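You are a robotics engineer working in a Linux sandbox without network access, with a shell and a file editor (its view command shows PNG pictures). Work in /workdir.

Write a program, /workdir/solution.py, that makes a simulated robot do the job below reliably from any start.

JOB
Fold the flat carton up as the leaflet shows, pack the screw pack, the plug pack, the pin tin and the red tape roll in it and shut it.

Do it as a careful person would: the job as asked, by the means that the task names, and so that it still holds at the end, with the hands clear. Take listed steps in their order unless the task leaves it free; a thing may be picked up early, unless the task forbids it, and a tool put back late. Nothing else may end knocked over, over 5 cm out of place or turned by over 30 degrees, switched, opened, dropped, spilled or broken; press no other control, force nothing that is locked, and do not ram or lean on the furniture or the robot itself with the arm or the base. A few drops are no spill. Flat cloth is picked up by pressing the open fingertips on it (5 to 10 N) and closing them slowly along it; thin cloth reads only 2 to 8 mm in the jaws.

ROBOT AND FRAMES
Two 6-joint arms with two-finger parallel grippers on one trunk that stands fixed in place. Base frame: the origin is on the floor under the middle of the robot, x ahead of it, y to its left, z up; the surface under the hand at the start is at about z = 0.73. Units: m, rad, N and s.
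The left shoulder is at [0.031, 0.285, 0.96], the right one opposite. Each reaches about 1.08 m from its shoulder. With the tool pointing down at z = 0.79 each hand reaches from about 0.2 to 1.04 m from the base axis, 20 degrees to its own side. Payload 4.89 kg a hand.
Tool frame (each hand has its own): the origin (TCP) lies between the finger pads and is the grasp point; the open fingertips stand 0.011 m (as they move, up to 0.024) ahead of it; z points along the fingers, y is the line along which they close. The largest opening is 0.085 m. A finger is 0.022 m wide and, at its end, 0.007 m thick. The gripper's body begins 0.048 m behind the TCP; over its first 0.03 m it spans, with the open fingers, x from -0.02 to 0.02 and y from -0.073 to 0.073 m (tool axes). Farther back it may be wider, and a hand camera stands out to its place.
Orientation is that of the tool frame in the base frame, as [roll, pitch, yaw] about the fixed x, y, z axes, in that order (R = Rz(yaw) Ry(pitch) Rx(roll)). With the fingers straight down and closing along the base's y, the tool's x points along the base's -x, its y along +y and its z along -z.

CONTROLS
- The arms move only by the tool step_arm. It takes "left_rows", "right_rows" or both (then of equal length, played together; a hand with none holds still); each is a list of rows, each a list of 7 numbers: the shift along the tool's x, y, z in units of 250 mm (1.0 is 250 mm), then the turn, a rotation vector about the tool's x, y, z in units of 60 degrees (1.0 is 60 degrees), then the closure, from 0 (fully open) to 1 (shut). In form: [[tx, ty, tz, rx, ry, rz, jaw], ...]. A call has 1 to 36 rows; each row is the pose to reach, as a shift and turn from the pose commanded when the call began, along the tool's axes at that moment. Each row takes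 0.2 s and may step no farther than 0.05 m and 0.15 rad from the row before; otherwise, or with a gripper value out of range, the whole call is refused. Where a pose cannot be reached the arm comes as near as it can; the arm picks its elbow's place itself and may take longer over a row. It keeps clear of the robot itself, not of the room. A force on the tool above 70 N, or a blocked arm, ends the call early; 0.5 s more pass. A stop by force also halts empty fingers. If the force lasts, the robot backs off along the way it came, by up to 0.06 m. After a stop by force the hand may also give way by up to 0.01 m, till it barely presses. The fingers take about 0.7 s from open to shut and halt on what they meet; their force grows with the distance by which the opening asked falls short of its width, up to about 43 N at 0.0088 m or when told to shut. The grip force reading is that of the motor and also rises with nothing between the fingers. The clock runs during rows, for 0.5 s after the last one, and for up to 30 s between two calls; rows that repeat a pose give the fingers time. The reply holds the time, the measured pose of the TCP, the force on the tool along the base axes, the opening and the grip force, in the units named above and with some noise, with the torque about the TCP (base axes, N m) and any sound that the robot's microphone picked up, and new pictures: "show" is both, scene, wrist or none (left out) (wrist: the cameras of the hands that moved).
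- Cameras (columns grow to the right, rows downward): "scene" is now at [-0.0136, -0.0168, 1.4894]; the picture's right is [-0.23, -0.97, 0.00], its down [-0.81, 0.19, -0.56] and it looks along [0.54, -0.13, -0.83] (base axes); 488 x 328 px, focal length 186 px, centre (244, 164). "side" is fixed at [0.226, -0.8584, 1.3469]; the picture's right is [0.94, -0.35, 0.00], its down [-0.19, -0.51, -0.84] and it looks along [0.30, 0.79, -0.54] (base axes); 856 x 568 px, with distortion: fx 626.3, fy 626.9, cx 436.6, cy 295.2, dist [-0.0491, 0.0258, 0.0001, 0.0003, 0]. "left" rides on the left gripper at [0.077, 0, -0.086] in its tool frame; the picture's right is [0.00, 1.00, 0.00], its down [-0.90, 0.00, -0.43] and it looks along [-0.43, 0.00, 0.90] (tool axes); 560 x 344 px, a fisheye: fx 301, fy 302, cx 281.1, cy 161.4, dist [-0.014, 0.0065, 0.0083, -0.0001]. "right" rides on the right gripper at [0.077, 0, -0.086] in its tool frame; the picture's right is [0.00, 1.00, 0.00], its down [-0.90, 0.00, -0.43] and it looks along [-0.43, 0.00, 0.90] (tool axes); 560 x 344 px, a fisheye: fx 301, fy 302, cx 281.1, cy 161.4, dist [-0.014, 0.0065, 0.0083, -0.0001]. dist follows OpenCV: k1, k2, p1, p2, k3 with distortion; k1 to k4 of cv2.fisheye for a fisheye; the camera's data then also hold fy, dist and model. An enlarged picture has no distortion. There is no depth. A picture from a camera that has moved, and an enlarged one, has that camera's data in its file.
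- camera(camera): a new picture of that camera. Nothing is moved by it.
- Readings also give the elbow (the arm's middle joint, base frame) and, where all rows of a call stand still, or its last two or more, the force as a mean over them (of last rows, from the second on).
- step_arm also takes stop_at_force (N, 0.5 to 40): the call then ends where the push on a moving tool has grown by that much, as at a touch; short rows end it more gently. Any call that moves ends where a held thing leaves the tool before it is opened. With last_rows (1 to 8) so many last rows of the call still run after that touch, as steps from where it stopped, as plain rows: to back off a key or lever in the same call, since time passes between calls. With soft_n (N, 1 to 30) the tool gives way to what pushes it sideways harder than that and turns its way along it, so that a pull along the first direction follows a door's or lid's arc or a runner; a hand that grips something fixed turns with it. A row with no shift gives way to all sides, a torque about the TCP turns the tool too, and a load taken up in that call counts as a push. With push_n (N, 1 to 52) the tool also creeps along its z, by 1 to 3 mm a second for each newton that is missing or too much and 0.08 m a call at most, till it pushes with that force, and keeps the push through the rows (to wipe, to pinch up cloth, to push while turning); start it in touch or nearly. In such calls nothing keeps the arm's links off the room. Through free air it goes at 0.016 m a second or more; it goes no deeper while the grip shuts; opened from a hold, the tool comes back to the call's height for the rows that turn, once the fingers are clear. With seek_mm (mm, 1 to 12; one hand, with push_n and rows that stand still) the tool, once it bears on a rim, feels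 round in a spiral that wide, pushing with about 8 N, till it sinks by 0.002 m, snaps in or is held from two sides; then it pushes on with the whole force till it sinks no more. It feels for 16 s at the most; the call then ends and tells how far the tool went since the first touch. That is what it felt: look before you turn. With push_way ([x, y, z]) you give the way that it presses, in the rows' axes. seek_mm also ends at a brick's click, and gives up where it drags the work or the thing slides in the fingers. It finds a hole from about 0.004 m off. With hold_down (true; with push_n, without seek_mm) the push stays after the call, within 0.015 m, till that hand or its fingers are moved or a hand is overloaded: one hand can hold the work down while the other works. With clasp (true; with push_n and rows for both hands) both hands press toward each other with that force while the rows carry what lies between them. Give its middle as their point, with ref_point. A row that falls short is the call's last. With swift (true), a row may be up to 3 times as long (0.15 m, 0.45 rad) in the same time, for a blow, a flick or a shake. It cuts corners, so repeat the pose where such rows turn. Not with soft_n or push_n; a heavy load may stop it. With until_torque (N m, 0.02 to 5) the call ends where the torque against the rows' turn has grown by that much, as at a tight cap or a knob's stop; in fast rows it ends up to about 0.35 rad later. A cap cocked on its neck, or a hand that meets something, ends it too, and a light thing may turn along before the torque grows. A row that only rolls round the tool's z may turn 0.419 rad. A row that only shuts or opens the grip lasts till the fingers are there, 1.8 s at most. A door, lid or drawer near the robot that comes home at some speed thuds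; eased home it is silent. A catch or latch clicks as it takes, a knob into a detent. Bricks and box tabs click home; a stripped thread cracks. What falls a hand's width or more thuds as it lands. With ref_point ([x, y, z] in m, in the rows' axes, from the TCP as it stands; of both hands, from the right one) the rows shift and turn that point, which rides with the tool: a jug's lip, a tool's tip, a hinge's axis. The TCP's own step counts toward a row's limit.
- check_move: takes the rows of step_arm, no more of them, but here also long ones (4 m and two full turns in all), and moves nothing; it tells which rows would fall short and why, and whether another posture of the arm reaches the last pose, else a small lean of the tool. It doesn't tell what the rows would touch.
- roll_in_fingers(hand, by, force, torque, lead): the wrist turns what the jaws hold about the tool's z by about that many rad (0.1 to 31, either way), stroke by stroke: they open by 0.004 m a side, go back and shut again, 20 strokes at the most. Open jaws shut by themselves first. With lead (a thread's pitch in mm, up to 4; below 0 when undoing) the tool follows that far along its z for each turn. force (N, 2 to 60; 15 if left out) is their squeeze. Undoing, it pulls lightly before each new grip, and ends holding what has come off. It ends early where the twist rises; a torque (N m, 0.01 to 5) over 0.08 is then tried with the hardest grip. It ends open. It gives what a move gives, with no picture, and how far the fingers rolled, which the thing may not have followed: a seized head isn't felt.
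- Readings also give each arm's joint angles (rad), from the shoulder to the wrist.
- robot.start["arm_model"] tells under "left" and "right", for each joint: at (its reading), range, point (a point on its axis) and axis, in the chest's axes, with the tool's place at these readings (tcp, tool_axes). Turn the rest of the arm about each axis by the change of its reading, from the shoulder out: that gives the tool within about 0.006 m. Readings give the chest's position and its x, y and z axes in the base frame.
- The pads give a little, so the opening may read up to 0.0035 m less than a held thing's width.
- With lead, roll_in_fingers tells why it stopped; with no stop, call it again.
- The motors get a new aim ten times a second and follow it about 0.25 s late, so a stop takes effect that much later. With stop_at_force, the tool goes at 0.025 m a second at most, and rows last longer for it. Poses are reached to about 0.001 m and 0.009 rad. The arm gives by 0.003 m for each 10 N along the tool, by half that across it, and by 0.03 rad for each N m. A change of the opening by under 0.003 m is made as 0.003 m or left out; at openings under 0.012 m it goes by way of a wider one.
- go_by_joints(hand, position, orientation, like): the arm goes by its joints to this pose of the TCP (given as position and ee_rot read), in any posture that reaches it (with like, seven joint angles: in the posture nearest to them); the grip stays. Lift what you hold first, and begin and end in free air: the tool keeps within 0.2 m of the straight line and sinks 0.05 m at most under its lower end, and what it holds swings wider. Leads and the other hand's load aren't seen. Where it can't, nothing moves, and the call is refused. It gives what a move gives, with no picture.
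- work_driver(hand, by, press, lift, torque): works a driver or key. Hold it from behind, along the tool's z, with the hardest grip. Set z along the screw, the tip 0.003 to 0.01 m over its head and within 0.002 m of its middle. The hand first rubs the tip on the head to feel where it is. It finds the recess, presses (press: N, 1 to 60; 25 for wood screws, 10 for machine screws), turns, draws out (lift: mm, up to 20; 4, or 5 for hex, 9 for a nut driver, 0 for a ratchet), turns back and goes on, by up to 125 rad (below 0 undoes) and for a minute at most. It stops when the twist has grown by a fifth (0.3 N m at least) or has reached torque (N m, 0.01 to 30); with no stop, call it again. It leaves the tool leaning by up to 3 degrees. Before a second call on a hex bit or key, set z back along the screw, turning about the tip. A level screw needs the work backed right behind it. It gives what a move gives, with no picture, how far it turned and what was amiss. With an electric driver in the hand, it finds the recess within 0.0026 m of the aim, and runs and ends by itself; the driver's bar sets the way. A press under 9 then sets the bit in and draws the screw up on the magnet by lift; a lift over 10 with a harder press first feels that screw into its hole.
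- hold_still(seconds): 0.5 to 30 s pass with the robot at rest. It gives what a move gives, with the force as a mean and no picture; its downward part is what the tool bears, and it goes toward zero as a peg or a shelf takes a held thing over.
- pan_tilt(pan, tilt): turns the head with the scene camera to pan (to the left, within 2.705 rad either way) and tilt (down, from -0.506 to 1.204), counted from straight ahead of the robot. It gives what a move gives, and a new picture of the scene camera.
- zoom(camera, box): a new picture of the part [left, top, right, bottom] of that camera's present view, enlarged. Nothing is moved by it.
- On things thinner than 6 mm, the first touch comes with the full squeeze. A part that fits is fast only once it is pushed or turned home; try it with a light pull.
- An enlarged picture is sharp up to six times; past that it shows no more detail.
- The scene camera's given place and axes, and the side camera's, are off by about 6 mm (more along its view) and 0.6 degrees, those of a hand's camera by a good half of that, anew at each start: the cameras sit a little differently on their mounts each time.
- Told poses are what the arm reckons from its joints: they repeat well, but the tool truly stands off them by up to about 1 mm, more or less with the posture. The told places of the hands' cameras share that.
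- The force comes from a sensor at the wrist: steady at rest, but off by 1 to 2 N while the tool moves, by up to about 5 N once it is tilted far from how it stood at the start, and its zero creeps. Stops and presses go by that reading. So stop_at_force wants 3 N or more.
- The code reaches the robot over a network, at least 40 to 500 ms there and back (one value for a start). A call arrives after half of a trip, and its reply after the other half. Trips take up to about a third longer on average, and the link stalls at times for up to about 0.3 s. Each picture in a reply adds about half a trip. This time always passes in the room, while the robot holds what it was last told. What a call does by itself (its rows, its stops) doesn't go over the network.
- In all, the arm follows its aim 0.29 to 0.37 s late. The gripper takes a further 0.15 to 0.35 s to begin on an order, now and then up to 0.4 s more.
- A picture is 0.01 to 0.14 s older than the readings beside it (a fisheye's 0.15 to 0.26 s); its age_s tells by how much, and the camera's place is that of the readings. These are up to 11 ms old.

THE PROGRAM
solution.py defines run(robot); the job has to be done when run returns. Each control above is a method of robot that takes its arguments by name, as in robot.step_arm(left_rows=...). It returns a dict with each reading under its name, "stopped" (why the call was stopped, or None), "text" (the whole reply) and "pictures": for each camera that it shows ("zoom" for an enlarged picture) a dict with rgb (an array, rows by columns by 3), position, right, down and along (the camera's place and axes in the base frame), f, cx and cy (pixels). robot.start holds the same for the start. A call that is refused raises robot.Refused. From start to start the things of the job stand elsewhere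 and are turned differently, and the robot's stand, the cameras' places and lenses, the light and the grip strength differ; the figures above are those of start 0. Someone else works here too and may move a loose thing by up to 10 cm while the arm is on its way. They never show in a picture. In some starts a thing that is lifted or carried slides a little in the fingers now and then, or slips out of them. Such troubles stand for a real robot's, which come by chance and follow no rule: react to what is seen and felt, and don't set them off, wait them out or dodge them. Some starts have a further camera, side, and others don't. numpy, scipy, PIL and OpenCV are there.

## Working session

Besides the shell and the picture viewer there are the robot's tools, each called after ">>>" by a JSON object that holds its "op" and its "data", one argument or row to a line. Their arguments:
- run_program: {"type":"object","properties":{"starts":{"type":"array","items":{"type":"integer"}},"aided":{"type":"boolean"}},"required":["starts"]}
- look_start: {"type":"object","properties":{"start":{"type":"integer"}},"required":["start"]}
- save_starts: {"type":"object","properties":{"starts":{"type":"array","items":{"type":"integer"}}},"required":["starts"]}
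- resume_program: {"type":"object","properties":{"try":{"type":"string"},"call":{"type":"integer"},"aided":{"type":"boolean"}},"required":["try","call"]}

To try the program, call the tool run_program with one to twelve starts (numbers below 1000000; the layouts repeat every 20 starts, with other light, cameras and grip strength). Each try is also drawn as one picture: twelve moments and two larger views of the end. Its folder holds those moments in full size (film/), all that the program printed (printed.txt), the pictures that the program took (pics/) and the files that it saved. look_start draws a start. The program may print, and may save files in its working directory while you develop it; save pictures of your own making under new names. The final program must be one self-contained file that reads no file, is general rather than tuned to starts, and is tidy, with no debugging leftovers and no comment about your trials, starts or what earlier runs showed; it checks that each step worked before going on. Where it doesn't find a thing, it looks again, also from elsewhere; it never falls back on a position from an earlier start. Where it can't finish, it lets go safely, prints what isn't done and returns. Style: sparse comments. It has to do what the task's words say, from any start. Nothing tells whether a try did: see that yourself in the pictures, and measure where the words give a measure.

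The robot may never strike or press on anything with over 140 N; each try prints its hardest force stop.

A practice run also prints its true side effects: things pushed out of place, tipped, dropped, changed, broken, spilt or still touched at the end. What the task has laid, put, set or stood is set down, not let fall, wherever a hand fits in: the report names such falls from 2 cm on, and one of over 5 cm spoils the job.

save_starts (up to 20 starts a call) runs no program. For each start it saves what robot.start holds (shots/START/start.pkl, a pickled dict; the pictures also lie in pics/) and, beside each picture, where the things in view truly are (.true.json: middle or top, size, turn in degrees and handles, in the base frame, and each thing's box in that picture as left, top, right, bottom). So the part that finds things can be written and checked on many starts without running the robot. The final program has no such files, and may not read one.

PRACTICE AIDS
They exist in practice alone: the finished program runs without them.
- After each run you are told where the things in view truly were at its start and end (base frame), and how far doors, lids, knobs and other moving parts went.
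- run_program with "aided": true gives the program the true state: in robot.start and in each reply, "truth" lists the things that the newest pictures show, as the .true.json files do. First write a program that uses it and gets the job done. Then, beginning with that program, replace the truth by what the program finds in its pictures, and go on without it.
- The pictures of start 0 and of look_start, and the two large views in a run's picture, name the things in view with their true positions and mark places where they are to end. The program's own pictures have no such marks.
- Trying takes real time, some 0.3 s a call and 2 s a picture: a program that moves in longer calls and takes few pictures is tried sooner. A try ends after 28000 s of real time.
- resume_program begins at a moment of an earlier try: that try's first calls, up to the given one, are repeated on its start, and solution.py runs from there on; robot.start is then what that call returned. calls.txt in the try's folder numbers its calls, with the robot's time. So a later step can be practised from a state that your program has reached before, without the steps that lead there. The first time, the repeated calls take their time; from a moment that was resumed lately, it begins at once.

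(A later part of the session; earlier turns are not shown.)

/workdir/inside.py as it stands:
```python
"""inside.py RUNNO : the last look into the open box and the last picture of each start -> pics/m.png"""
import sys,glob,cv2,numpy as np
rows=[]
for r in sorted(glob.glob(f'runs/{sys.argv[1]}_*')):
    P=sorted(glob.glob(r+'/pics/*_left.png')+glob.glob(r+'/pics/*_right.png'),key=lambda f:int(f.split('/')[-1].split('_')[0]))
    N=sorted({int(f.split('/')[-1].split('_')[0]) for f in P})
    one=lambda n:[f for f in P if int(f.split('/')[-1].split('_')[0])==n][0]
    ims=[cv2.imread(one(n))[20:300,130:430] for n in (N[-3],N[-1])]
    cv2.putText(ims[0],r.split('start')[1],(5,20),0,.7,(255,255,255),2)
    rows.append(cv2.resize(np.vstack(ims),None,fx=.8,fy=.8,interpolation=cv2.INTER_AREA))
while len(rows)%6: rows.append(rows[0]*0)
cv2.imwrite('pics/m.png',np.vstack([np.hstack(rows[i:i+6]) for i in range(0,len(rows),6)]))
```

>>> {"op": "run_program", "data": {
  "starts": [160,163,165,166,167,168,170,172]
}}

```text
start 160: the program ran to its end; ended at 812 s after 256 calls; force stops 0; side effects: none; picture: runs/073_start160/film.png
truly, at the start (base frame, m): flat carton middle [0.435, -0.019, 0.743], turned 179.0 degrees; screw pack middle [0.62, 0.257, 0.749], turned -106.0 degrees; flat carton inside top [0.435, -0.021, 0.745], turned 179.0 degrees; plug pack middle [0.53, 0.293, 0.752], turned -166.0 degrees; pin tin middle [0.559, -0.469, 0.751], turned -23.0 degrees; red tape roll middle [0.435, -0.402, 0.751], turned -80.0 degrees; flat carton left lid wing middle [0.532, -0.228, 0.743], turned to 0.0 degrees (shut 90.0, open 0.0); flat carton lid flap middle [0.429, -0.317, 0.743], turned to 0.0 degrees (shut 90.0, open 0.0); flat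 carton lid middle [0.431, -0.222, 0.743], turned to 0.0 degrees (shut 90.0, open 0.0); flat carton left front ear middle [0.549, 0.083, 0.743], turned to -0.0 degrees (shut 90.0, open 0.0); flat carton leaflet middle [0.75, -0.027, 0.863], turned -88.0 degrees; flat carton left back ear middle [0.544, -0.125, 0.743], turned to 0.0 degrees (shut 90.0, open 0.0); flat carton inner wall middle [0.439, 0.141, 0.743], turned to 0.0 degrees (shut 90.0, open 0.0); flat carton wall top middle [0.438, 0.114, 0.743], turned to 0.0 degrees (shut 90.0, open 0.0); flat carton front wall middle [0.437, 0.085, 0.743], turned to -0.0 degrees (shut 90.0, open 0.0); flat carton left side middle [0.547, -0.021, 0.743], turned to 0.0 degrees (shut 90.0, open 0.0)
truly, at the end (base frame, m): flat carton middle [0.435, -0.019, 0.743], turned 178.0 degrees; screw pack middle [0.476, 0.01, 0.755], turned 177.0 degrees; flat carton inside top [0.435, -0.021, 0.745], turned 178.0 degrees; plug pack middle [0.398, -0.049, 0.755], turned 87.0 degrees; pin tin middle [0.465, -0.05, 0.754], turned 65.0 degrees; red tape roll middle [0.404, 0.012, 0.754], turned 37.0 degrees; flat carton wall top middle [0.438, 0.057, 0.793], turned to 90.8 degrees (shut 90.0, open 0.0); flat carton back wall middle [0.432, -0.099, 0.769], turned to 87.8 degrees (shut 90.0, open 0.0); flat carton front wall middle [0.438, 0.06, 0.769], turned to 89.4 degrees (shut 90.0, open 0.0); flat carton left back ear middle [0.491, -0.096, 0.768], turned to 92.4 degrees (shut 90.0, open 0.0); flat carton inner wall middle [0.438, 0.053, 0.769], turned to 88.4 degrees (shut 90.0, open 0.0); flat carton left front ear middle [0.495, 0.054, 0.768], turned to 89.6 degrees (shut 90.0, open 0.0); flat carton right front ear middle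 [0.381, 0.058, 0.768], turned to 89.6 degrees (shut 90.0, open 0.0); flat carton lid flap middle [0.437, 0.048, 0.767], turned to 85.3 degrees (shut 90.0, open 0.0); flat carton right back ear middle [0.374, -0.092, 0.768], turned to 92.3 degrees (shut 90.0, open 0.0); flat carton board middle [0.444, -0.091, 0.736], turned -91.0 degrees
truly, parts that move: flat carton left lid wing turns from 90 (shut) to 0 (open) degrees: 0 at the start, 0 to 169.1 on the way, 100.5 at the end; flat carton lid flap turns from 90 (shut) to 0 (open) degrees: 0 at the start, -1.2 to 116.4 on the way, 85.3 at the end; flat carton lid turns from 90 (shut) to 0 (open) degrees: 0 at the start, -1 to 94.5 on the way, 94.5 at the end; flat carton left front ear turns from 90 (shut) to 0 (open) degrees: -0 at the start, -70.3 to 156.9 on the way, 89.6 at the end; flat carton left back ear turns from 90 (shut) to 0 (open) degrees: 0 at the start, -70.3 to 161.2 on the way, 92.4 at the end; flat carton inner wall turns from 90 (shut) to 0 (open) degrees: 0 at the start, 0 to 108.8 on the way, 88.4 at the end; flat carton wall top turns from 90 (shut) to 0 (open) degrees: 0 at the start, 0 to 98.4 on the way, 90.8 at the end; flat carton front wall turns from 90 (shut) to 0 (open) degrees: -0 at the start, -0 to 90.7 on the way, 89.4 at the end
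The carton is folded, packed and shut.

start 163: the program ran to its end; ended at 751 s after 252 calls; force stops 0; side effects: none; picture: runs/073_start163/film.png
truly, at the start (base frame, m): flat carton middle [0.614, 0.056, 0.743], turned 179.0 degrees; screw pack middle [0.797, 0.322, 0.749], turned -135.0 degrees; flat carton inside top [0.614, 0.055, 0.745], turned 179.0 degrees; plug pack middle [0.584, 0.297, 0.752], turned -38.0 degrees; pin tin middle [0.777, -0.283, 0.751], turned -156.0 degrees; red tape roll middle [0.652, -0.309, 0.751], turned 100.0 degrees; flat carton inner wall middle [0.615, 0.217, 0.743], turned to 0.0 degrees (shut 90.0, open 0.0); flat carton wall top middle [0.615, 0.189, 0.743], turned to -0.0 degrees (shut 90.0, open 0.0); flat carton front wall middle [0.615, 0.161, 0.743], turned to -0.0 degrees (shut 90.0, open 0.0); flat carton left front ear middle [0.726, 0.16, 0.743], turned to -0.0 degrees (shut 90.0, open 0.0); flat carton right front ear middle [0.503, 0.162, 0.743], turned to -0.0 degrees (shut 90.0, open 0.0); flat carton right lid wing middle [0.511, -0.149, 0.743], turned to 0.0 degrees (shut 90.0, open 0.0); flat carton lid flap middle [0.611, -0.241, 0.743], turned to 0.0 degrees (shut 90.0, open 0.0); flat carton lid middle [0.612, -0.147, 0.743], turned to 0.0 degrees (shut 90.0, open 0.0); flat carton left side middle [0.725, 0.055, 0.743], turned to 0.0 degrees (shut 90.0, open 0.0); flat carton right side middle [0.502, 0.057, 0.743], turned to 0.0 degrees (shut 90.0, open 0.0)
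truly, at the end (base frame, m): flat carton middle [0.617, 0.052, 0.743], turned 180.0 degrees; screw pack middle [0.654, 0.081, 0.755], turned 90.0 degrees; flat carton inside top [0.617, 0.05, 0.745], turned 180.0 degrees; plug pack middle [0.579, 0.02, 0.755], turned -90.0 degrees; pin tin middle [0.648, 0.02, 0.754], turned -67.0 degrees; red tape roll middle [0.587, 0.081, 0.754], turned 174.0 degrees; flat carton right back ear middle [0.559, -0.023, 0.768], turned to 89.5 degrees (shut 90.0, open 0.0); flat carton right front ear middle [0.561, 0.129, 0.768], turned to 89.6 degrees (shut 90.0, open 0.0); flat carton wall top middle [0.618, 0.128, 0.793], turned to 90.8 degrees (shut 90.0, open 0.0); flat carton back wall middle [0.617, -0.028, 0.769], turned to 87.7 degrees (shut 90.0, open 0.0); flat carton front wall middle [0.618, 0.132, 0.769], turned to 89.4 degrees (shut 90.0, open 0.0); flat carton inner wall middle [0.618, 0.124, 0.769], turned to 88.4 degrees (shut 90.0, open 0.0); flat carton lid flap middle [0.618, 0.12, 0.766], turned to 84.8 degrees (shut 90.0, open 0.0); flat carton left back ear middle [0.675, -0.024, 0.768], turned to 89.5 degrees (shut 90.0, open 0.0); flat carton board middle [0.623, -0.015, 0.736], turned -91.0 degrees; flat carton right lid wing middle [0.538, 0.048, 0.771], turned to 98.2 degrees (shut 90.0, open 0.0)
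truly, parts that move: flat carton inner wall turns from 90 (shut) to 0 (open) degrees: 0 at the start, 0 to 109.1 on the way, 88.4 at the end; flat carton wall top turns from 90 (shut) to 0 (open) degrees: -0 at the start, -0 to 98.4 on the way, 90.8 at the end; flat carton front wall turns from 90 (shut) to 0 (open) degrees: -0 at the start, -0.1 to 90.7 on the way, 89.4 at the end; flat carton left front ear turns from 90 (shut) to 0 (open) degrees: -0 at the start, -69.7 to 156.2 on the way, 89.6 at the end; flat carton right front ear turns from 90 (shut) to 0 (open) degrees: -0 at the start, -70.7 to 161.8 on the way, 89.6 at the end; flat carton right lid wing turns from 90 (shut) to 0 (open) degrees: 0 at the start, 0 to 166.8 on the way, 98.2 at the end; flat carton lid flap turns from 90 (shut) to 0 (open) degrees: 0 at the start, -2.1 to 114.8 on the way, 84.8 at the end; flat carton lid turns from 90 (shut) to 0 (open) degrees: 0 at the start, -0.9 to 94.9 on the way, 94.9 at the end
The carton is folded, packed and shut.

start 165: the program ran to its end; ended at 776 s after 263 calls; force stops 0; side effects: none; picture: runs/073_start165/film.png
truly, at the start (base frame, m): flat carton middle [0.599, 0.039, 0.743], turned 180.0 degrees; screw pack middle [0.776, 0.333, 0.751], turned 72.0 degrees; flat carton inside top [0.599, 0.037, 0.745], turned 180.0 degrees; plug pack middle [0.614, 0.364, 0.752], turned -36.0 degrees; pin tin middle [0.713, -0.332, 0.751], turned -106.0 degrees; red tape roll middle [0.581, -0.331, 0.751], turned 38.0 degrees; flat carton lid flap middle [0.598, -0.259, 0.743], turned to 0.0 degrees (shut 90.0, open 0.0); flat carton lid middle [0.598, -0.164, 0.743], turned to 0.0 degrees (shut 90.0, open 0.0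); flat carton right lid wing middle [0.497, -0.167, 0.743], turned to 0.0 degrees (shut 90.0, open 0.0); flat carton inner wall middle [0.6, 0.2, 0.743], turned to 0.0 degrees (shut 90.0, open 0.0); flat carton left lid wing middle [0.699, -0.168, 0.743], turned to 0.0 degrees (shut 90.0, open 0.0); flat carton wall top middle [0.6, 0.172, 0.743], turned to 0.0 degrees (shut 90.0, open 0.0); flat carton back wall middle [0.599, -0.065, 0.743], turned to -0.0 degrees (shut 90.0, open 0.0); flat carton front wall middle [0.6, 0.143, 0.743], turned to -0.0 degrees (shut 90.0, open 0.0); flat carton left front ear middle [0.711, 0.143, 0.743], turned to -0.0 degrees (shut 90.0, open 0.0); flat carton right back ear middle [0.487, -0.064, 0.743], turned to 0.0 degrees (shut 90.0, open 0.0)
truly, at the end (base frame, m): flat carton middle [0.602, 0.035, 0.743], turned -180.0 degrees; screw pack middle [0.643, 0.064, 0.755], turned -1.0 degrees; flat carton inside top [0.602, 0.033, 0.745], turned -180.0 degrees; plug pack middle [0.565, 0.002, 0.755], turned -90.0 degrees; pin tin middle [0.634, 0.002, 0.754], turned -15.0 degrees; red tape roll middle [0.572, 0.063, 0.754], turned 108.0 degrees; flat carton right front ear middle [0.545, 0.111, 0.768], turned to 89.6 degrees (shut 90.0, open 0.0); flat carton right back ear middle [0.545, -0.041, 0.768], turned to 89.5 degrees (shut 90.0, open 0.0); flat carton wall top middle [0.602, 0.111, 0.793], turned to 91.2 degrees (shut 90.0, open 0.0); flat carton front wall middle [0.602, 0.114, 0.769], turned to 89.4 degrees (shut 90.0, open 0.0); flat carton back wall middle [0.603, -0.045, 0.769], turned to 87.7 degrees (shut 90.0, open 0.0); flat carton inner wall middle [0.602, 0.107, 0.769], turned to 88.0 degrees (shut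 90.0, open 0.0); flat carton lid flap middle [0.602, 0.103, 0.767], turned to 84.9 degrees (shut 90.0, open 0.0); flat carton left front ear middle [0.659, 0.111, 0.768], turned to 89.6 degrees (shut 90.0, open 0.0); flat carton left back ear middle [0.661, -0.041, 0.768], turned to 89.5 degrees (shut 90.0, open 0.0); flat carton board middle [0.609, -0.033, 0.736], turned -90.0 degrees
truly, parts that move: flat carton lid flap turns from 90 (shut) to 0 (open) degrees: 0 at the start, -0.9 to 116.1 on the way, 84.9 at the end; flat carton lid turns from 90 (shut) to 0 (open) degrees: 0 at the start, -1 to 94.8 on the way, 94.8 at the end; flat carton right lid wing turns from 90 (shut) to 0 (open) degrees: 0 at the start, 0 to 168.1 on the way, 99 at the end; flat carton inner wall turns from 90 (shut) to 0 (open) degrees: 0 at the start, 0 to 107.5 on the way, 88 at the end; flat carton left lid wing turns from 90 (shut) to 0 (open) degrees: 0 at the start, 0 to 166.5 on the way, 98 at the end; flat carton wall top turns from 90 (shut) to 0 (open) degrees: 0 at the start, 0 to 98.4 on the way, 91.2 at the end; flat carton back wall turns from 90 (shut) to 0 (open) degrees: -0 at the start, -0 to 90.6 on the way, 87.7 at the end; flat carton front wall turns from 90 (shut) to 0 (open) degrees: -0 at the start, -0 to 90.7 on the way, 89.4 at the end
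Trying again: the red tape roll has moved
The carton is folded, packed and shut.

start 166: the program ran to its end; ended at 802 s after 259 calls; force stops 0; side effects: none; picture: runs/073_start166/film.png
truly, at the start (base frame, m): flat carton middle [0.598, 0.053, 0.743], turned -178.0 degrees; screw pack middle [0.721, 0.245, 0.752], turned -174.0 degrees; flat carton inside top [0.598, 0.051, 0.745], turned -178.0 degrees; plug pack middle [0.732, 0.402, 0.748], turned -21.0 degrees; pin tin middle [0.744, -0.388, 0.751], turned -132.0 degrees; red tape roll middle [0.718, -0.251, 0.751], turned 77.0 degrees; flat carton inner wall middle [0.591, 0.213, 0.743], turned to 0.0 degrees (shut 90.0, open 0.0); flat carton wall top middle [0.592, 0.185, 0.743], turned to -0.0 degrees (shut 90.0, open 0.0); flat carton right lid wing middle [0.505, -0.158, 0.743], turned to 0.0 degrees (shut 90.0, open 0.0); flat carton lid middle [0.606, -0.15, 0.743], turned to 0.0 degrees (shut 90.0, open 0.0); flat carton front wall middle [0.594, 0.157, 0.743], turned to -0.0 degrees (shut 90.0, open 0.0); flat carton lid flap middle [0.61, -0.245, 0.743], turned to 0.0 degrees (shut 90.0, open 0.0); flat carton left front ear middle [0.705, 0.162, 0.743], turned to -0.0 degrees (shut 90.0, open 0.0); flat carton right back ear middle [0.491, -0.055, 0.743], turned to 0.0 degrees (shut 90.0, open 0.0); flat carton back wall middle [0.602, -0.051, 0.743], turned to -0.0 degrees (shut 90.0, open 0.0); flat carton right front ear middle [0.482, 0.153, 0.743], turned to -0.0 degrees (shut 90.0, open 0.0)
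truly, at the end (base frame, m): flat carton middle [0.601, 0.051, 0.743], turned -177.0 degrees; screw pack middle [0.636, 0.082, 0.755], turned 93.0 degrees; flat carton inside top [0.601, 0.049, 0.745], turned -177.0 degrees; plug pack middle [0.566, 0.017, 0.755], turned -87.0 degrees; pin tin middle [0.634, 0.02, 0.754], turned -54.0 degrees; red tape roll middle [0.568, 0.08, 0.754], turned -171.0 degrees; flat carton right back ear middle [0.546, -0.028, 0.768], turned to 89.5 degrees (shut 90.0, open 0.0); flat carton right front ear middle [0.54, 0.124, 0.768], turned to 89.6 degrees (shut 90.0, open 0.0); flat carton wall top middle [0.597, 0.127, 0.793], turned to 90.6 degrees (shut 90.0, open 0.0); flat carton back wall middle [0.605, -0.029, 0.769], turned to 87.6 degrees (shut 90.0, open 0.0); flat carton front wall middle [0.597, 0.13, 0.769], turned to 89.4 degrees (shut 90.0, open 0.0); flat carton inner wall middle [0.597, 0.123, 0.769], turned to 88.6 degrees (shut 90.0, open 0.0); flat carton lid flap middle [0.597, 0.119, 0.767], turned to 85.2 degrees (shut 90.0, open 0.0); flat carton left front ear middle [0.654, 0.13, 0.768], turned to 89.6 degrees (shut 90.0, open 0.0); flat carton right lid wing middle [0.522, 0.042, 0.772], turned to 98.1 degrees (shut 90.0, open 0.0); flat carton board middle [0.611, -0.018, 0.736], turned -88.0 degrees
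truly, parts that move: flat carton inner wall turns from 90 (shut) to 0 (open) degrees: 0 at the start, 0 to 109.6 on the way, 88.6 at the end; flat carton wall top turns from 90 (shut) to 0 (open) degrees: -0 at the start, -0 to 98.4 on the way, 90.6 at the end; flat carton right lid wing turns from 90 (shut) to 0 (open) degrees: 0 at the start, 0 to 166.7 on the way, 98.1 at the end; flat carton lid turns from 90 (shut) to 0 (open) degrees: 0 at the start, -1 to 94.5 on the way, 94.5 at the end; flat carton front wall turns from 90 (shut) to 0 (open) degrees: -0 at the start, -0 to 90.7 on the way, 89.4 at the end; flat carton lid flap turns from 90 (shut) to 0 (open) degrees: 0 at the start, -3.3 to 114 on the way, 85.2 at the end; flat carton left front ear turns from 90 (shut) to 0 (open) degrees: -0 at the start, -70.8 to 156.9 on the way, 89.6 at the end; flat carton right back ear turns from 90 (shut) to 0 (open) degrees: 0 at the start, -68.1 to 159.3 on the way, 89.5 at the end
The carton is folded, packed and shut.

start 167: the program ran to its end; ended at 762 s after 252 calls; force stops 0; side effects: none; picture: runs/073_start167/film.png
truly, at the start (base frame, m): flat carton middle [0.588, 0.037, 0.743], turned -180.0 degrees; screw pack middle [0.571, 0.271, 0.752], turned 8.0 degrees; flat carton inside top [0.588, 0.035, 0.745], turned -180.0 degrees; plug pack middle [0.641, 0.339, 0.752], turned -3.0 degrees; pin tin middle [0.697, -0.434, 0.751], turned 55.0 degrees; red tape roll middle [0.558, -0.349, 0.751], turned 60.0 degrees; flat carton lid flap middle [0.589, -0.261, 0.743], turned to 0.0 degrees (shut 90.0, open 0.0); flat carton inner wall middle [0.588, 0.197, 0.743], turned to 0.0 degrees (shut 90.0, open 0.0); flat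 carton wall top middle [0.588, 0.169, 0.743], turned to -0.0 degrees (shut 90.0, open 0.0); flat carton right front ear middle [0.477, 0.142, 0.743], turned to -0.0 degrees (shut 90.0, open 0.0); flat carton front wall middle [0.588, 0.141, 0.743], turned to -0.0 degrees (shut 90.0, open 0.0); flat carton left lid wing middle [0.69, -0.17, 0.743], turned to 0.0 degrees (shut 90.0, open 0.0); flat carton lid middle [0.589, -0.167, 0.743], turned to 0.0 degrees (shut 90.0, open 0.0); flat carton right side middle [0.477, 0.037, 0.743], turned to 0.0 degrees (shut 90.0, open 0.0); flat carton left front ear middle [0.7, 0.142, 0.743], turned to -0.0 degrees (shut 90.0, open 0.0); flat carton right lid wing middle [0.488, -0.17, 0.743], turned to 0.0 degrees (shut 90.0, open 0.0)
truly, at the end (base frame, m): flat carton middle [0.593, 0.034, 0.743], turned -179.0 degrees; screw pack middle [0.631, 0.065, 0.755], turned -89.0 degrees; flat carton inside top [0.593, 0.033, 0.745], turned -179.0 degrees; plug pack middle [0.557, 0.002, 0.755], turned -89.0 degrees; pin tin middle [0.625, 0.003, 0.754], turned 145.0 degrees; red tape roll middle [0.562, 0.064, 0.754], turned 136.0 degrees; flat carton right back ear middle [0.535, -0.042, 0.768], turned to 89.5 degrees (shut 90.0, open 0.0); flat carton right front ear middle [0.535, 0.109, 0.768], turned to 89.6 degrees (shut 90.0, open 0.0); flat carton wall top middle [0.592, 0.11, 0.793], turned to 90.7 degrees (shut 90.0, open 0.0); flat carton back wall middle [0.594, -0.046, 0.769], turned to 87.7 degrees (shut 90.0, open 0.0); flat carton front wall middle [0.592, 0.114, 0.769], turned to 89.4 degrees (shut 90.0, open 0.0); flat carton inner wall middle [0.592, 0.106, 0.769], turned to 88.5 degrees (shut 90.0, open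 0.0); flat carton lid flap middle [0.592, 0.102, 0.767], turned to 85.0 degrees (shut 90.0, open 0.0); flat carton left front ear middle [0.649, 0.111, 0.768], turned to 89.6 degrees (shut 90.0, open 0.0); flat carton left back ear middle [0.652, -0.041, 0.768], turned to 89.5 degrees (shut 90.0, open 0.0); flat carton board middle [0.599, -0.035, 0.736], turned -90.0 degrees
truly, parts that move: flat carton lid flap turns from 90 (shut) to 0 (open) degrees: 0 at the start, -1.2 to 115.8 on the way, 85 at the end; flat carton inner wall turns from 90 (shut) to 0 (open) degrees: 0 at the start, 0 to 108.5 on the way, 88.5 at the end; flat carton wall top turns from 90 (shut) to 0 (open) degrees: -0 at the start, -0 to 98.4 on the way, 90.7 at the end; flat carton right front ear turns from 90 (shut) to 0 (open) degrees: -0 at the start, -70.5 to 156.2 on the way, 89.6 at the end; flat carton front wall turns from 90 (shut) to 0 (open) degrees: -0 at the start, -0.1 to 90.7 on the way, 89.4 at the end; flat carton left lid wing turns from 90 (shut) to 0 (open) degrees: 0 at the start, 0 to 167.4 on the way, 98.7 at the end; flat carton lid turns from 90 (shut) to 0 (open) degrees: 0 at the start, -1 to 94.7 on the way, 94.7 at the end; flat carton right side turns from 90 (shut) to 0 (open) degrees: 0 at the start, 0 to 158.4 on the way, 90.5 at the end
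The carton is folded, packed and shut.

start 168: the program ran to its end; ended at 832 s after 266 calls; force stops 0; side effects: none; picture: runs/073_start168/film.png
truly, at the start (base frame, m): flat carton middle [0.622, 0.015, 0.743], turned -177.0 degrees; screw pack middle [0.792, 0.317, 0.752], turned -107.0 degrees; flat carton inside top [0.622, 0.013, 0.745], turned -177.0 degrees; plug pack middle [0.66, 0.405, 0.749], turned 74.0 degrees; pin tin middle [0.814, -0.297, 0.751], turned 162.0 degrees; red tape roll middle [0.656, -0.367, 0.751], turned -39.0 degrees; flat carton lid flap middle [0.639, -0.283, 0.743], turned to 0.0 degrees (shut 90.0, open 0.0); flat carton left lid wing middle [0.735, -0.186, 0.743], turned to 0.0 degrees (shut 90.0, open 0.0); flat carton lid middle [0.633, -0.188, 0.743], turned to 0.0 degrees (shut 90.0, open 0.0); flat carton right lid wing middle [0.533, -0.197, 0.743], turned to 0.0 degrees (shut 90.0, open 0.0); flat carton left back ear middle [0.739, -0.082, 0.743], turned to 0.0 degrees (shut 90.0, open 0.0); flat carton back wall middle [0.628, -0.089, 0.743], turned to -0.0 degrees (shut 90.0, open 0.0); flat carton inner wall middle [0.612, 0.175, 0.743], turned to 0.0 degrees (shut 90.0, open 0.0); flat carton wall top middle [0.614, 0.147, 0.743], turned to -0.0 degrees (shut 90.0, open 0.0); flat carton front wall middle [0.616, 0.119, 0.743], turned to -0.0 degrees (shut 90.0, open 0.0); flat carton right front ear middle [0.504, 0.113, 0.743], turned to -0.0 degrees (shut 90.0, open 0.0)
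truly, at the end (base frame, m): flat carton middle [0.624, 0.014, 0.743], turned -177.0 degrees; screw pack middle [0.659, 0.044, 0.755], turned 93.0 degrees; flat carton inside top [0.624, 0.012, 0.745], turned -177.0 degrees; plug pack middle [0.588, -0.02, 0.755], turned -87.0 degrees; pin tin middle [0.657, -0.016, 0.754], turned 151.0 degrees; red tape roll middle [0.591, 0.039, 0.754], turned 40.0 degrees; flat carton right back ear middle [0.57, -0.065, 0.768], turned to 89.5 degrees (shut 90.0, open 0.0); flat carton right front ear middle [0.563, 0.087, 0.768], turned to 89.6 degrees (shut 90.0, open 0.0); flat carton wall top middle [0.619, 0.09, 0.794], turned to 90.4 degrees (shut 90.0, open 0.0); flat carton front wall middle [0.619, 0.093, 0.769], turned to 89.4 degrees (shut 90.0, open 0.0); flat carton back wall middle [0.628, -0.066, 0.769], turned to 87.7 degrees (shut 90.0, open 0.0); flat carton inner wall middle [0.62, 0.086, 0.769], turned to 88.8 degrees (shut 90.0, open 0.0); flat carton lid flap middle [0.62, 0.082, 0.767], turned to 85.0 degrees (shut 90.0, open 0.0); flat carton left front ear middle [0.676, 0.093, 0.768], turned to 89.6 degrees (shut 90.0, open 0.0); flat carton right lid wing middle [0.545, 0.005, 0.771], turned to 99.1 degrees (shut 90.0, open 0.0); flat carton right side middle [0.538, 0.009, 0.769], turned to 91.4 degrees (shut 90.0, open 0.0)
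truly, parts that move: flat carton lid flap turns from 90 (shut) to 0 (open) degrees: 0 at the start, -1.3 to 115.2 on the way, 85 at the end; flat carton left lid wing turns from 90 (shut) to 0 (open) degrees: 0 at the start, 0 to 167.3 on the way, 98.7 at the end; flat carton lid turns from 90 (shut) to 0 (open) degrees: 0 at the start, -0.9 to 94.7 on the way, 94.7 at the end; flat carton right lid wing turns from 90 (shut) to 0 (open) degrees: 0 at the start, 0 to 167.7 on the way, 99.1 at the end; flat carton left back ear turns from 90 (shut) to 0 (open) degrees: 0 at the start, -69.2 to 158.8 on the way, 89.5 at the end; flat carton back wall turns from 90 (shut) to 0 (open) degrees: -0 at the start, -0 to 90.6 on the way, 87.7 at the end; flat carton inner wall turns from 90 (shut) to 0 (open) degrees: 0 at the start, 0 to 109.2 on the way, 88.8 at the end; flat carton wall top turns from 90 (shut) to 0 (open) degrees: -0 at the start, -0 to 98.4 on the way, 90.4 at the end
Trying again: the pin tin has moved
The carton is folded, packed and shut.

start 170: the program ran to its end; ended at 810 s after 264 calls; force stops 0; side effects: none; picture: runs/073_start170/film.png
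truly, at the start (base frame, m): flat carton middle [0.573, 0.092, 0.743], turned -180.0 degrees; screw pack middle [0.623, 0.333, 0.752], turned 131.0 degrees; flat carton inside top [0.573, 0.09, 0.745], turned -180.0 degrees; plug pack middle [0.662, 0.436, 0.748], turned -85.0 degrees; pin tin middle [0.59, -0.277, 0.751], turned 165.0 degrees; red tape roll middle [0.603, -0.39, 0.748], turned -169.0 degrees; flat carton lid flap middle [0.573, -0.206, 0.743], turned to 0.0 degrees (shut 90.0, open 0.0); flat carton inner wall middle [0.573, 0.252, 0.743], turned to 0.0 degrees (shut 90.0, open 0.0); flat carton wall top middle [0.573, 0.224, 0.743], turned to 0.0 degrees (shut 90.0, open 0.0); flat carton front wall middle [0.573, 0.196, 0.743], turned to -0.0 degrees (shut 90.0, open 0.0); flat carton lid middle [0.573, -0.112, 0.743], turned to 0.0 degrees (shut 90.0, open 0.0); flat carton left lid wing middle [0.674, -0.115, 0.743], turned to 0.0 degrees (shut 90.0, open 0.0); flat carton right front ear middle [0.461, 0.197, 0.743], turned to -0.0 degrees (shut 90.0, open 0.0); flat carton left front ear middle [0.685, 0.197, 0.743], turned to -0.0 degrees (shut 90.0, open 0.0); flat carton right lid wing middle [0.472, -0.115, 0.743], turned to 0.0 degrees (shut 90.0, open 0.0); flat carton back wall middle [0.573, -0.013, 0.743], turned to -0.0 degrees (shut 90.0, open 0.0)
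truly, at the end (base frame, m): flat carton middle [0.575, 0.088, 0.743], turned -180.0 degrees; screw pack middle [0.61, 0.117, 0.755], turned 91.0 degrees; flat carton inside top [0.575, 0.086, 0.745], turned -180.0 degrees; plug pack middle [0.538, 0.056, 0.755], turned 91.0 degrees; pin tin middle [0.606, 0.057, 0.754], turned -103.0 degrees; flat carton wall top middle [0.574, 0.164, 0.793], turned to 90.5 degrees (shut 90.0, open 0.0); flat carton right back ear middle [0.518, 0.011, 0.768], turned to 89.5 degrees (shut 90.0, open 0.0); flat carton right front ear middle [0.518, 0.163, 0.768], turned to 89.6 degrees (shut 90.0, open 0.0); flat carton front wall middle [0.574, 0.167, 0.769], turned to 89.4 degrees (shut 90.0, open 0.0); flat carton back wall middle [0.576, 0.008, 0.769], turned to 87.7 degrees (shut 90.0, open 0.0); flat carton inner wall middle [0.574, 0.16, 0.769], turned to 88.7 degrees (shut 90.0, open 0.0); flat carton lid flap middle [0.574, 0.156, 0.767], turned to 85.0 degrees (shut 90.0, open 0.0); flat carton left front ear middle [0.631, 0.164, 0.768], turned to 89.6 degrees (shut 90.0, open 0.0); flat carton left back ear middle [0.633, 0.012, 0.768], turned to 89.5 degrees (shut 90.0, open 0.0); flat carton board middle [0.583, 0.02, 0.736], turned -90.0 degrees; flat carton right lid wing middle [0.496, 0.083, 0.771], turned to 99.3 degrees (shut 90.0, open 0.0)
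truly, parts that move: flat carton lid flap turns from 90 (shut) to 0 (open) degrees: 0 at the start, -1 to 116.2 on the way, 85 at the end; flat carton inner wall turns from 90 (shut) to 0 (open) degrees: 0 at the start, 0 to 111.8 on the way, 88.7 at the end; flat carton wall top turns from 90 (shut) to 0 (open) degrees: 0 at the start, 0 to 98.2 on the way, 90.5 at the end; flat carton front wall turns from 90 (shut) to 0 (open) degrees: -0 at the start, -0 to 90.6 on the way, 89.4 at the end; flat carton lid turns from 90 (shut) to 0 (open) degrees: 0 at the start, -0.9 to 94.7 on the way, 94.7 at the end; flat carton left lid wing turns from 90 (shut) to 0 (open) degrees: 0 at the start, 0 to 167.5 on the way, 98.8 at the end; flat carton right front ear turns from 90 (shut) to 0 (open) degrees: -0 at the start, -71.5 to 159.3 on the way, 89.6 at the end; flat carton left front ear turns from 90 (shut) to 0 (open) degrees: -0 at the start, -70.2 to 157.2 on the way, 89.6 at the end
Trying again: the plug pack is not rightly between the fingers
The carton is folded, packed and shut.

start 172: the program ran to its end; ended at 790 s after 277 calls; force stops 0; side effects: none; picture: runs/073_start172/film.png
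truly, at the start (base frame, m): flat carton middle [0.615, 0.068, 0.743], turned -179.0 degrees; screw pack middle [0.585, 0.368, 0.752], turned 132.0 degrees; flat carton inside top [0.615, 0.066, 0.745], turned -179.0 degrees; plug pack middle [0.711, 0.411, 0.747], turned -177.0 degrees; pin tin middle [0.686, -0.324, 0.751], turned -121.0 degrees; red tape roll middle [0.576, -0.379, 0.751], turned -87.0 degrees; flat carton inner wall middle [0.613, 0.228, 0.743], turned to 0.0 degrees (shut 90.0, open 0.0); flat carton left front ear middle [0.725, 0.174, 0.743], turned to -0.0 degrees (shut 90.0, open 0.0); flat carton right lid wing middle [0.516, -0.14, 0.743], turned to 0.0 degrees (shut 90.0, open 0.0); flat carton wall top middle [0.613, 0.2, 0.743], turned to 0.0 degrees (shut 90.0, open 0.0); flat carton lid flap middle [0.619, -0.23, 0.743], turned to 0.0 degrees (shut 90.0, open 0.0); flat carton front wall middle [0.614, 0.172, 0.743], turned to -0.0 degrees (shut 90.0, open 0.0); flat carton lid middle [0.617, -0.136, 0.743], turned to 0.0 degrees (shut 90.0, open 0.0); flat carton right back ear middle [0.505, -0.038, 0.743], turned to 0.0 degrees (shut 90.0, open 0.0); flat carton back wall middle [0.616, -0.037, 0.743], turned to -0.0 degrees (shut 90.0, open 0.0); flat carton left lid wing middle [0.719, -0.138, 0.743], turned to 0.0 degrees (shut 90.0, open 0.0)
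truly, at the end (base frame, m): flat carton middle [0.618, 0.064, 0.743], turned 180.0 degrees; screw pack middle [0.655, 0.094, 0.755], turned 90.0 degrees; flat carton inside top [0.618, 0.063, 0.745], turned 180.0 degrees; plug pack middle [0.581, 0.032, 0.755], turned 90.0 degrees; pin tin middle [0.648, 0.031, 0.754], turned -15.0 degrees; red tape roll middle [0.588, 0.092, 0.754], turned -9.0 degrees; flat carton right back ear middle [0.56, -0.012, 0.768], turned to 89.5 degrees (shut 90.0, open 0.0); flat carton right front ear middle [0.561, 0.14, 0.768], turned to 89.6 degrees (shut 90.0, open 0.0); flat carton wall top middle [0.618, 0.14, 0.793], turned to 90.8 degrees (shut 90.0, open 0.0); flat carton back wall middle [0.618, -0.016, 0.769], turned to 87.7 degrees (shut 90.0, open 0.0); flat carton front wall middle [0.618, 0.144, 0.769], turned to 89.4 degrees (shut 90.0, open 0.0); flat carton inner wall middle [0.618, 0.137, 0.769], turned to 88.4 degrees (shut 90.0, open 0.0); flat carton lid flap middle [0.618, 0.132, 0.766], turned to 84.8 degrees (shut 90.0, open 0.0); flat carton left front ear middle [0.675, 0.14, 0.768], turned to 89.6 degrees (shut 90.0, open 0.0); flat carton left back ear middle [0.676, -0.012, 0.768], turned to 89.5 degrees (shut 90.0, open 0.0); flat carton board middle [0.626, -0.004, 0.736], turned -89.0 degrees
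truly, parts that move: flat carton inner wall turns from 90 (shut) to 0 (open) degrees: 0 at the start, 0 to 109.7 on the way, 88.4 at the end; flat carton left front ear turns from 90 (shut) to 0 (open) degrees: -0 at the start, -68.3 to 158.8 on the way, 89.6 at the end; flat carton right lid wing turns from 90 (shut) to 0 (open) degrees: 0 at the start, 0 to 165 on the way, 97 at the end; flat carton wall top turns from 90 (shut) to 0 (open) degrees: 0 at the start, 0 to 98.3 on the way, 90.8 at the end; flat carton lid flap turns from 90 (shut) to 0 (open) degrees: 0 at the start, -3 to 113.8 on the way, 84.8 at the end; flat carton front wall turns from 90 (shut) to 0 (open) degrees: -0 at the start, -0 to 90.8 on the way, 89.4 at the end; flat carton lid turns from 90 (shut) to 0 (open) degrees: 0 at the start, -0.9 to 94.9 on the way, 94.9 at the end; flat carton right back ear turns from 90 (shut) to 0 (open) degrees: 0 at the start, -69.2 to 161.5 on the way, 89.5 at the end
Trying again: the red tape roll is not rightly between the fingers
The carton is folded, packed and shut.
```

```bash
cd /workdir; python3 inside.py 073; python3 - <<'E'
import cv2
im=cv2.imread('/workdir/pics/m.png'); import numpy as np
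h=im.shape[0]//2; w=im.shape[1]//6
cv2.imwrite('/workdir/pics/m.png',cv2.resize(np.hstack([im[:h],im[h:,:2*w]]),None,fx=.8,fy=.8,interpolation=cv2.INTER_AREA))
E
ls runs/073_start170; ls runs/073_start170/pics | grep png | tail -32 | tr '\n' ' '; ls runs/073_start172/pics | grep png | tail -22 | tr '\n' ' '
```

```text
calls.txt
film
film.png
pics
printed.txt
solution.py
208_left.png 209_left.png 210_left.png 216_left.png 222_left.png 224_left.png 225_left.png 226_left.png 233_left.png 235_left.png 236_left.png 237_left.png 245_left.png 250_left.png 253_left.png 254_left.png 255_left.png 255_right.png 257_right.png 258_right.png 259_right.png 267_right.png 272_right.png 275_right.png 276_right.png 277_right.png 284_right.png 290_right.png 291_left.png 291_right.png 312_left.png 312_right.png 252_right.png 253_right.png 255_right.png 256_right.png 258_right.png 265_right.png 271_right.png 273_right.png 274_right.png 275_right.png 281_right.png 284_right.png 285_right.png 287_right.png 288_right.png 289_right.png 297_right.png 302_right.png 303_left.png 303_right.png 324_left.png 324_right.png 
```

View /workdir/pics/m.png

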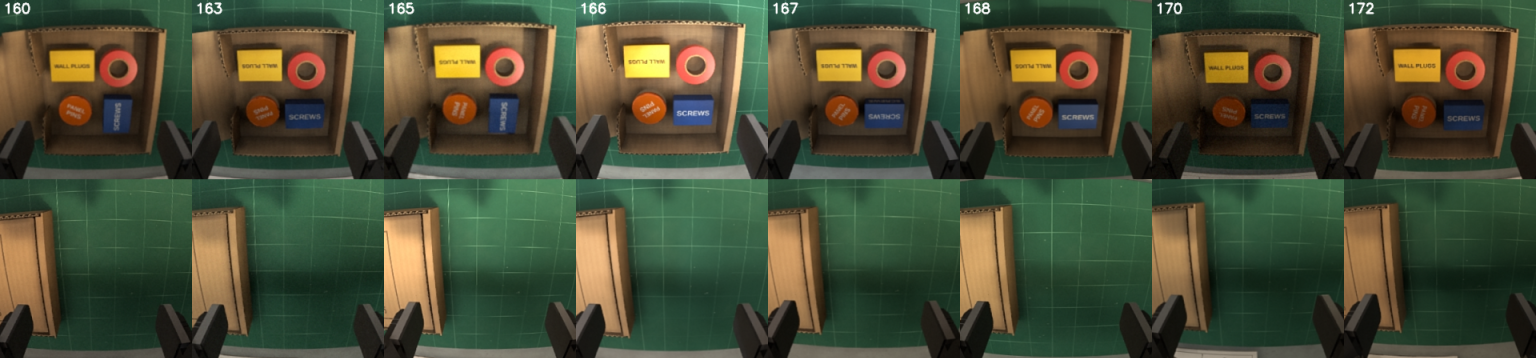

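```bash
cd /workdir; python3 - <<'E'
import cv2,numpy as np
a=[f'runs/073_start170/pics/{n}_left.png' for n in (224,225,226,235,237)]
b=[f'runs/073_start172/pics/{n}_right.png' for n in (273,274,275,284,285)]
f=lambda L:np.hstack([cv2.imread(p)[40:320,140:420] for p in L])
cv2.imwrite('pics/m.png',np.vstack([f(a),f(b)]))
E
ls runs/073_start172/pics | grep png | sed -n '50,75p' | tr '\n' ' '
```

```text
271_right.png 273_right.png 274_right.png 275_right.png 281_right.png 284_right.png 285_right.png 287_right.png 288_right.png 289_right.png 297_right.png 302_right.png 303_left.png 303_right.png 324_left.png 324_right.png 
```

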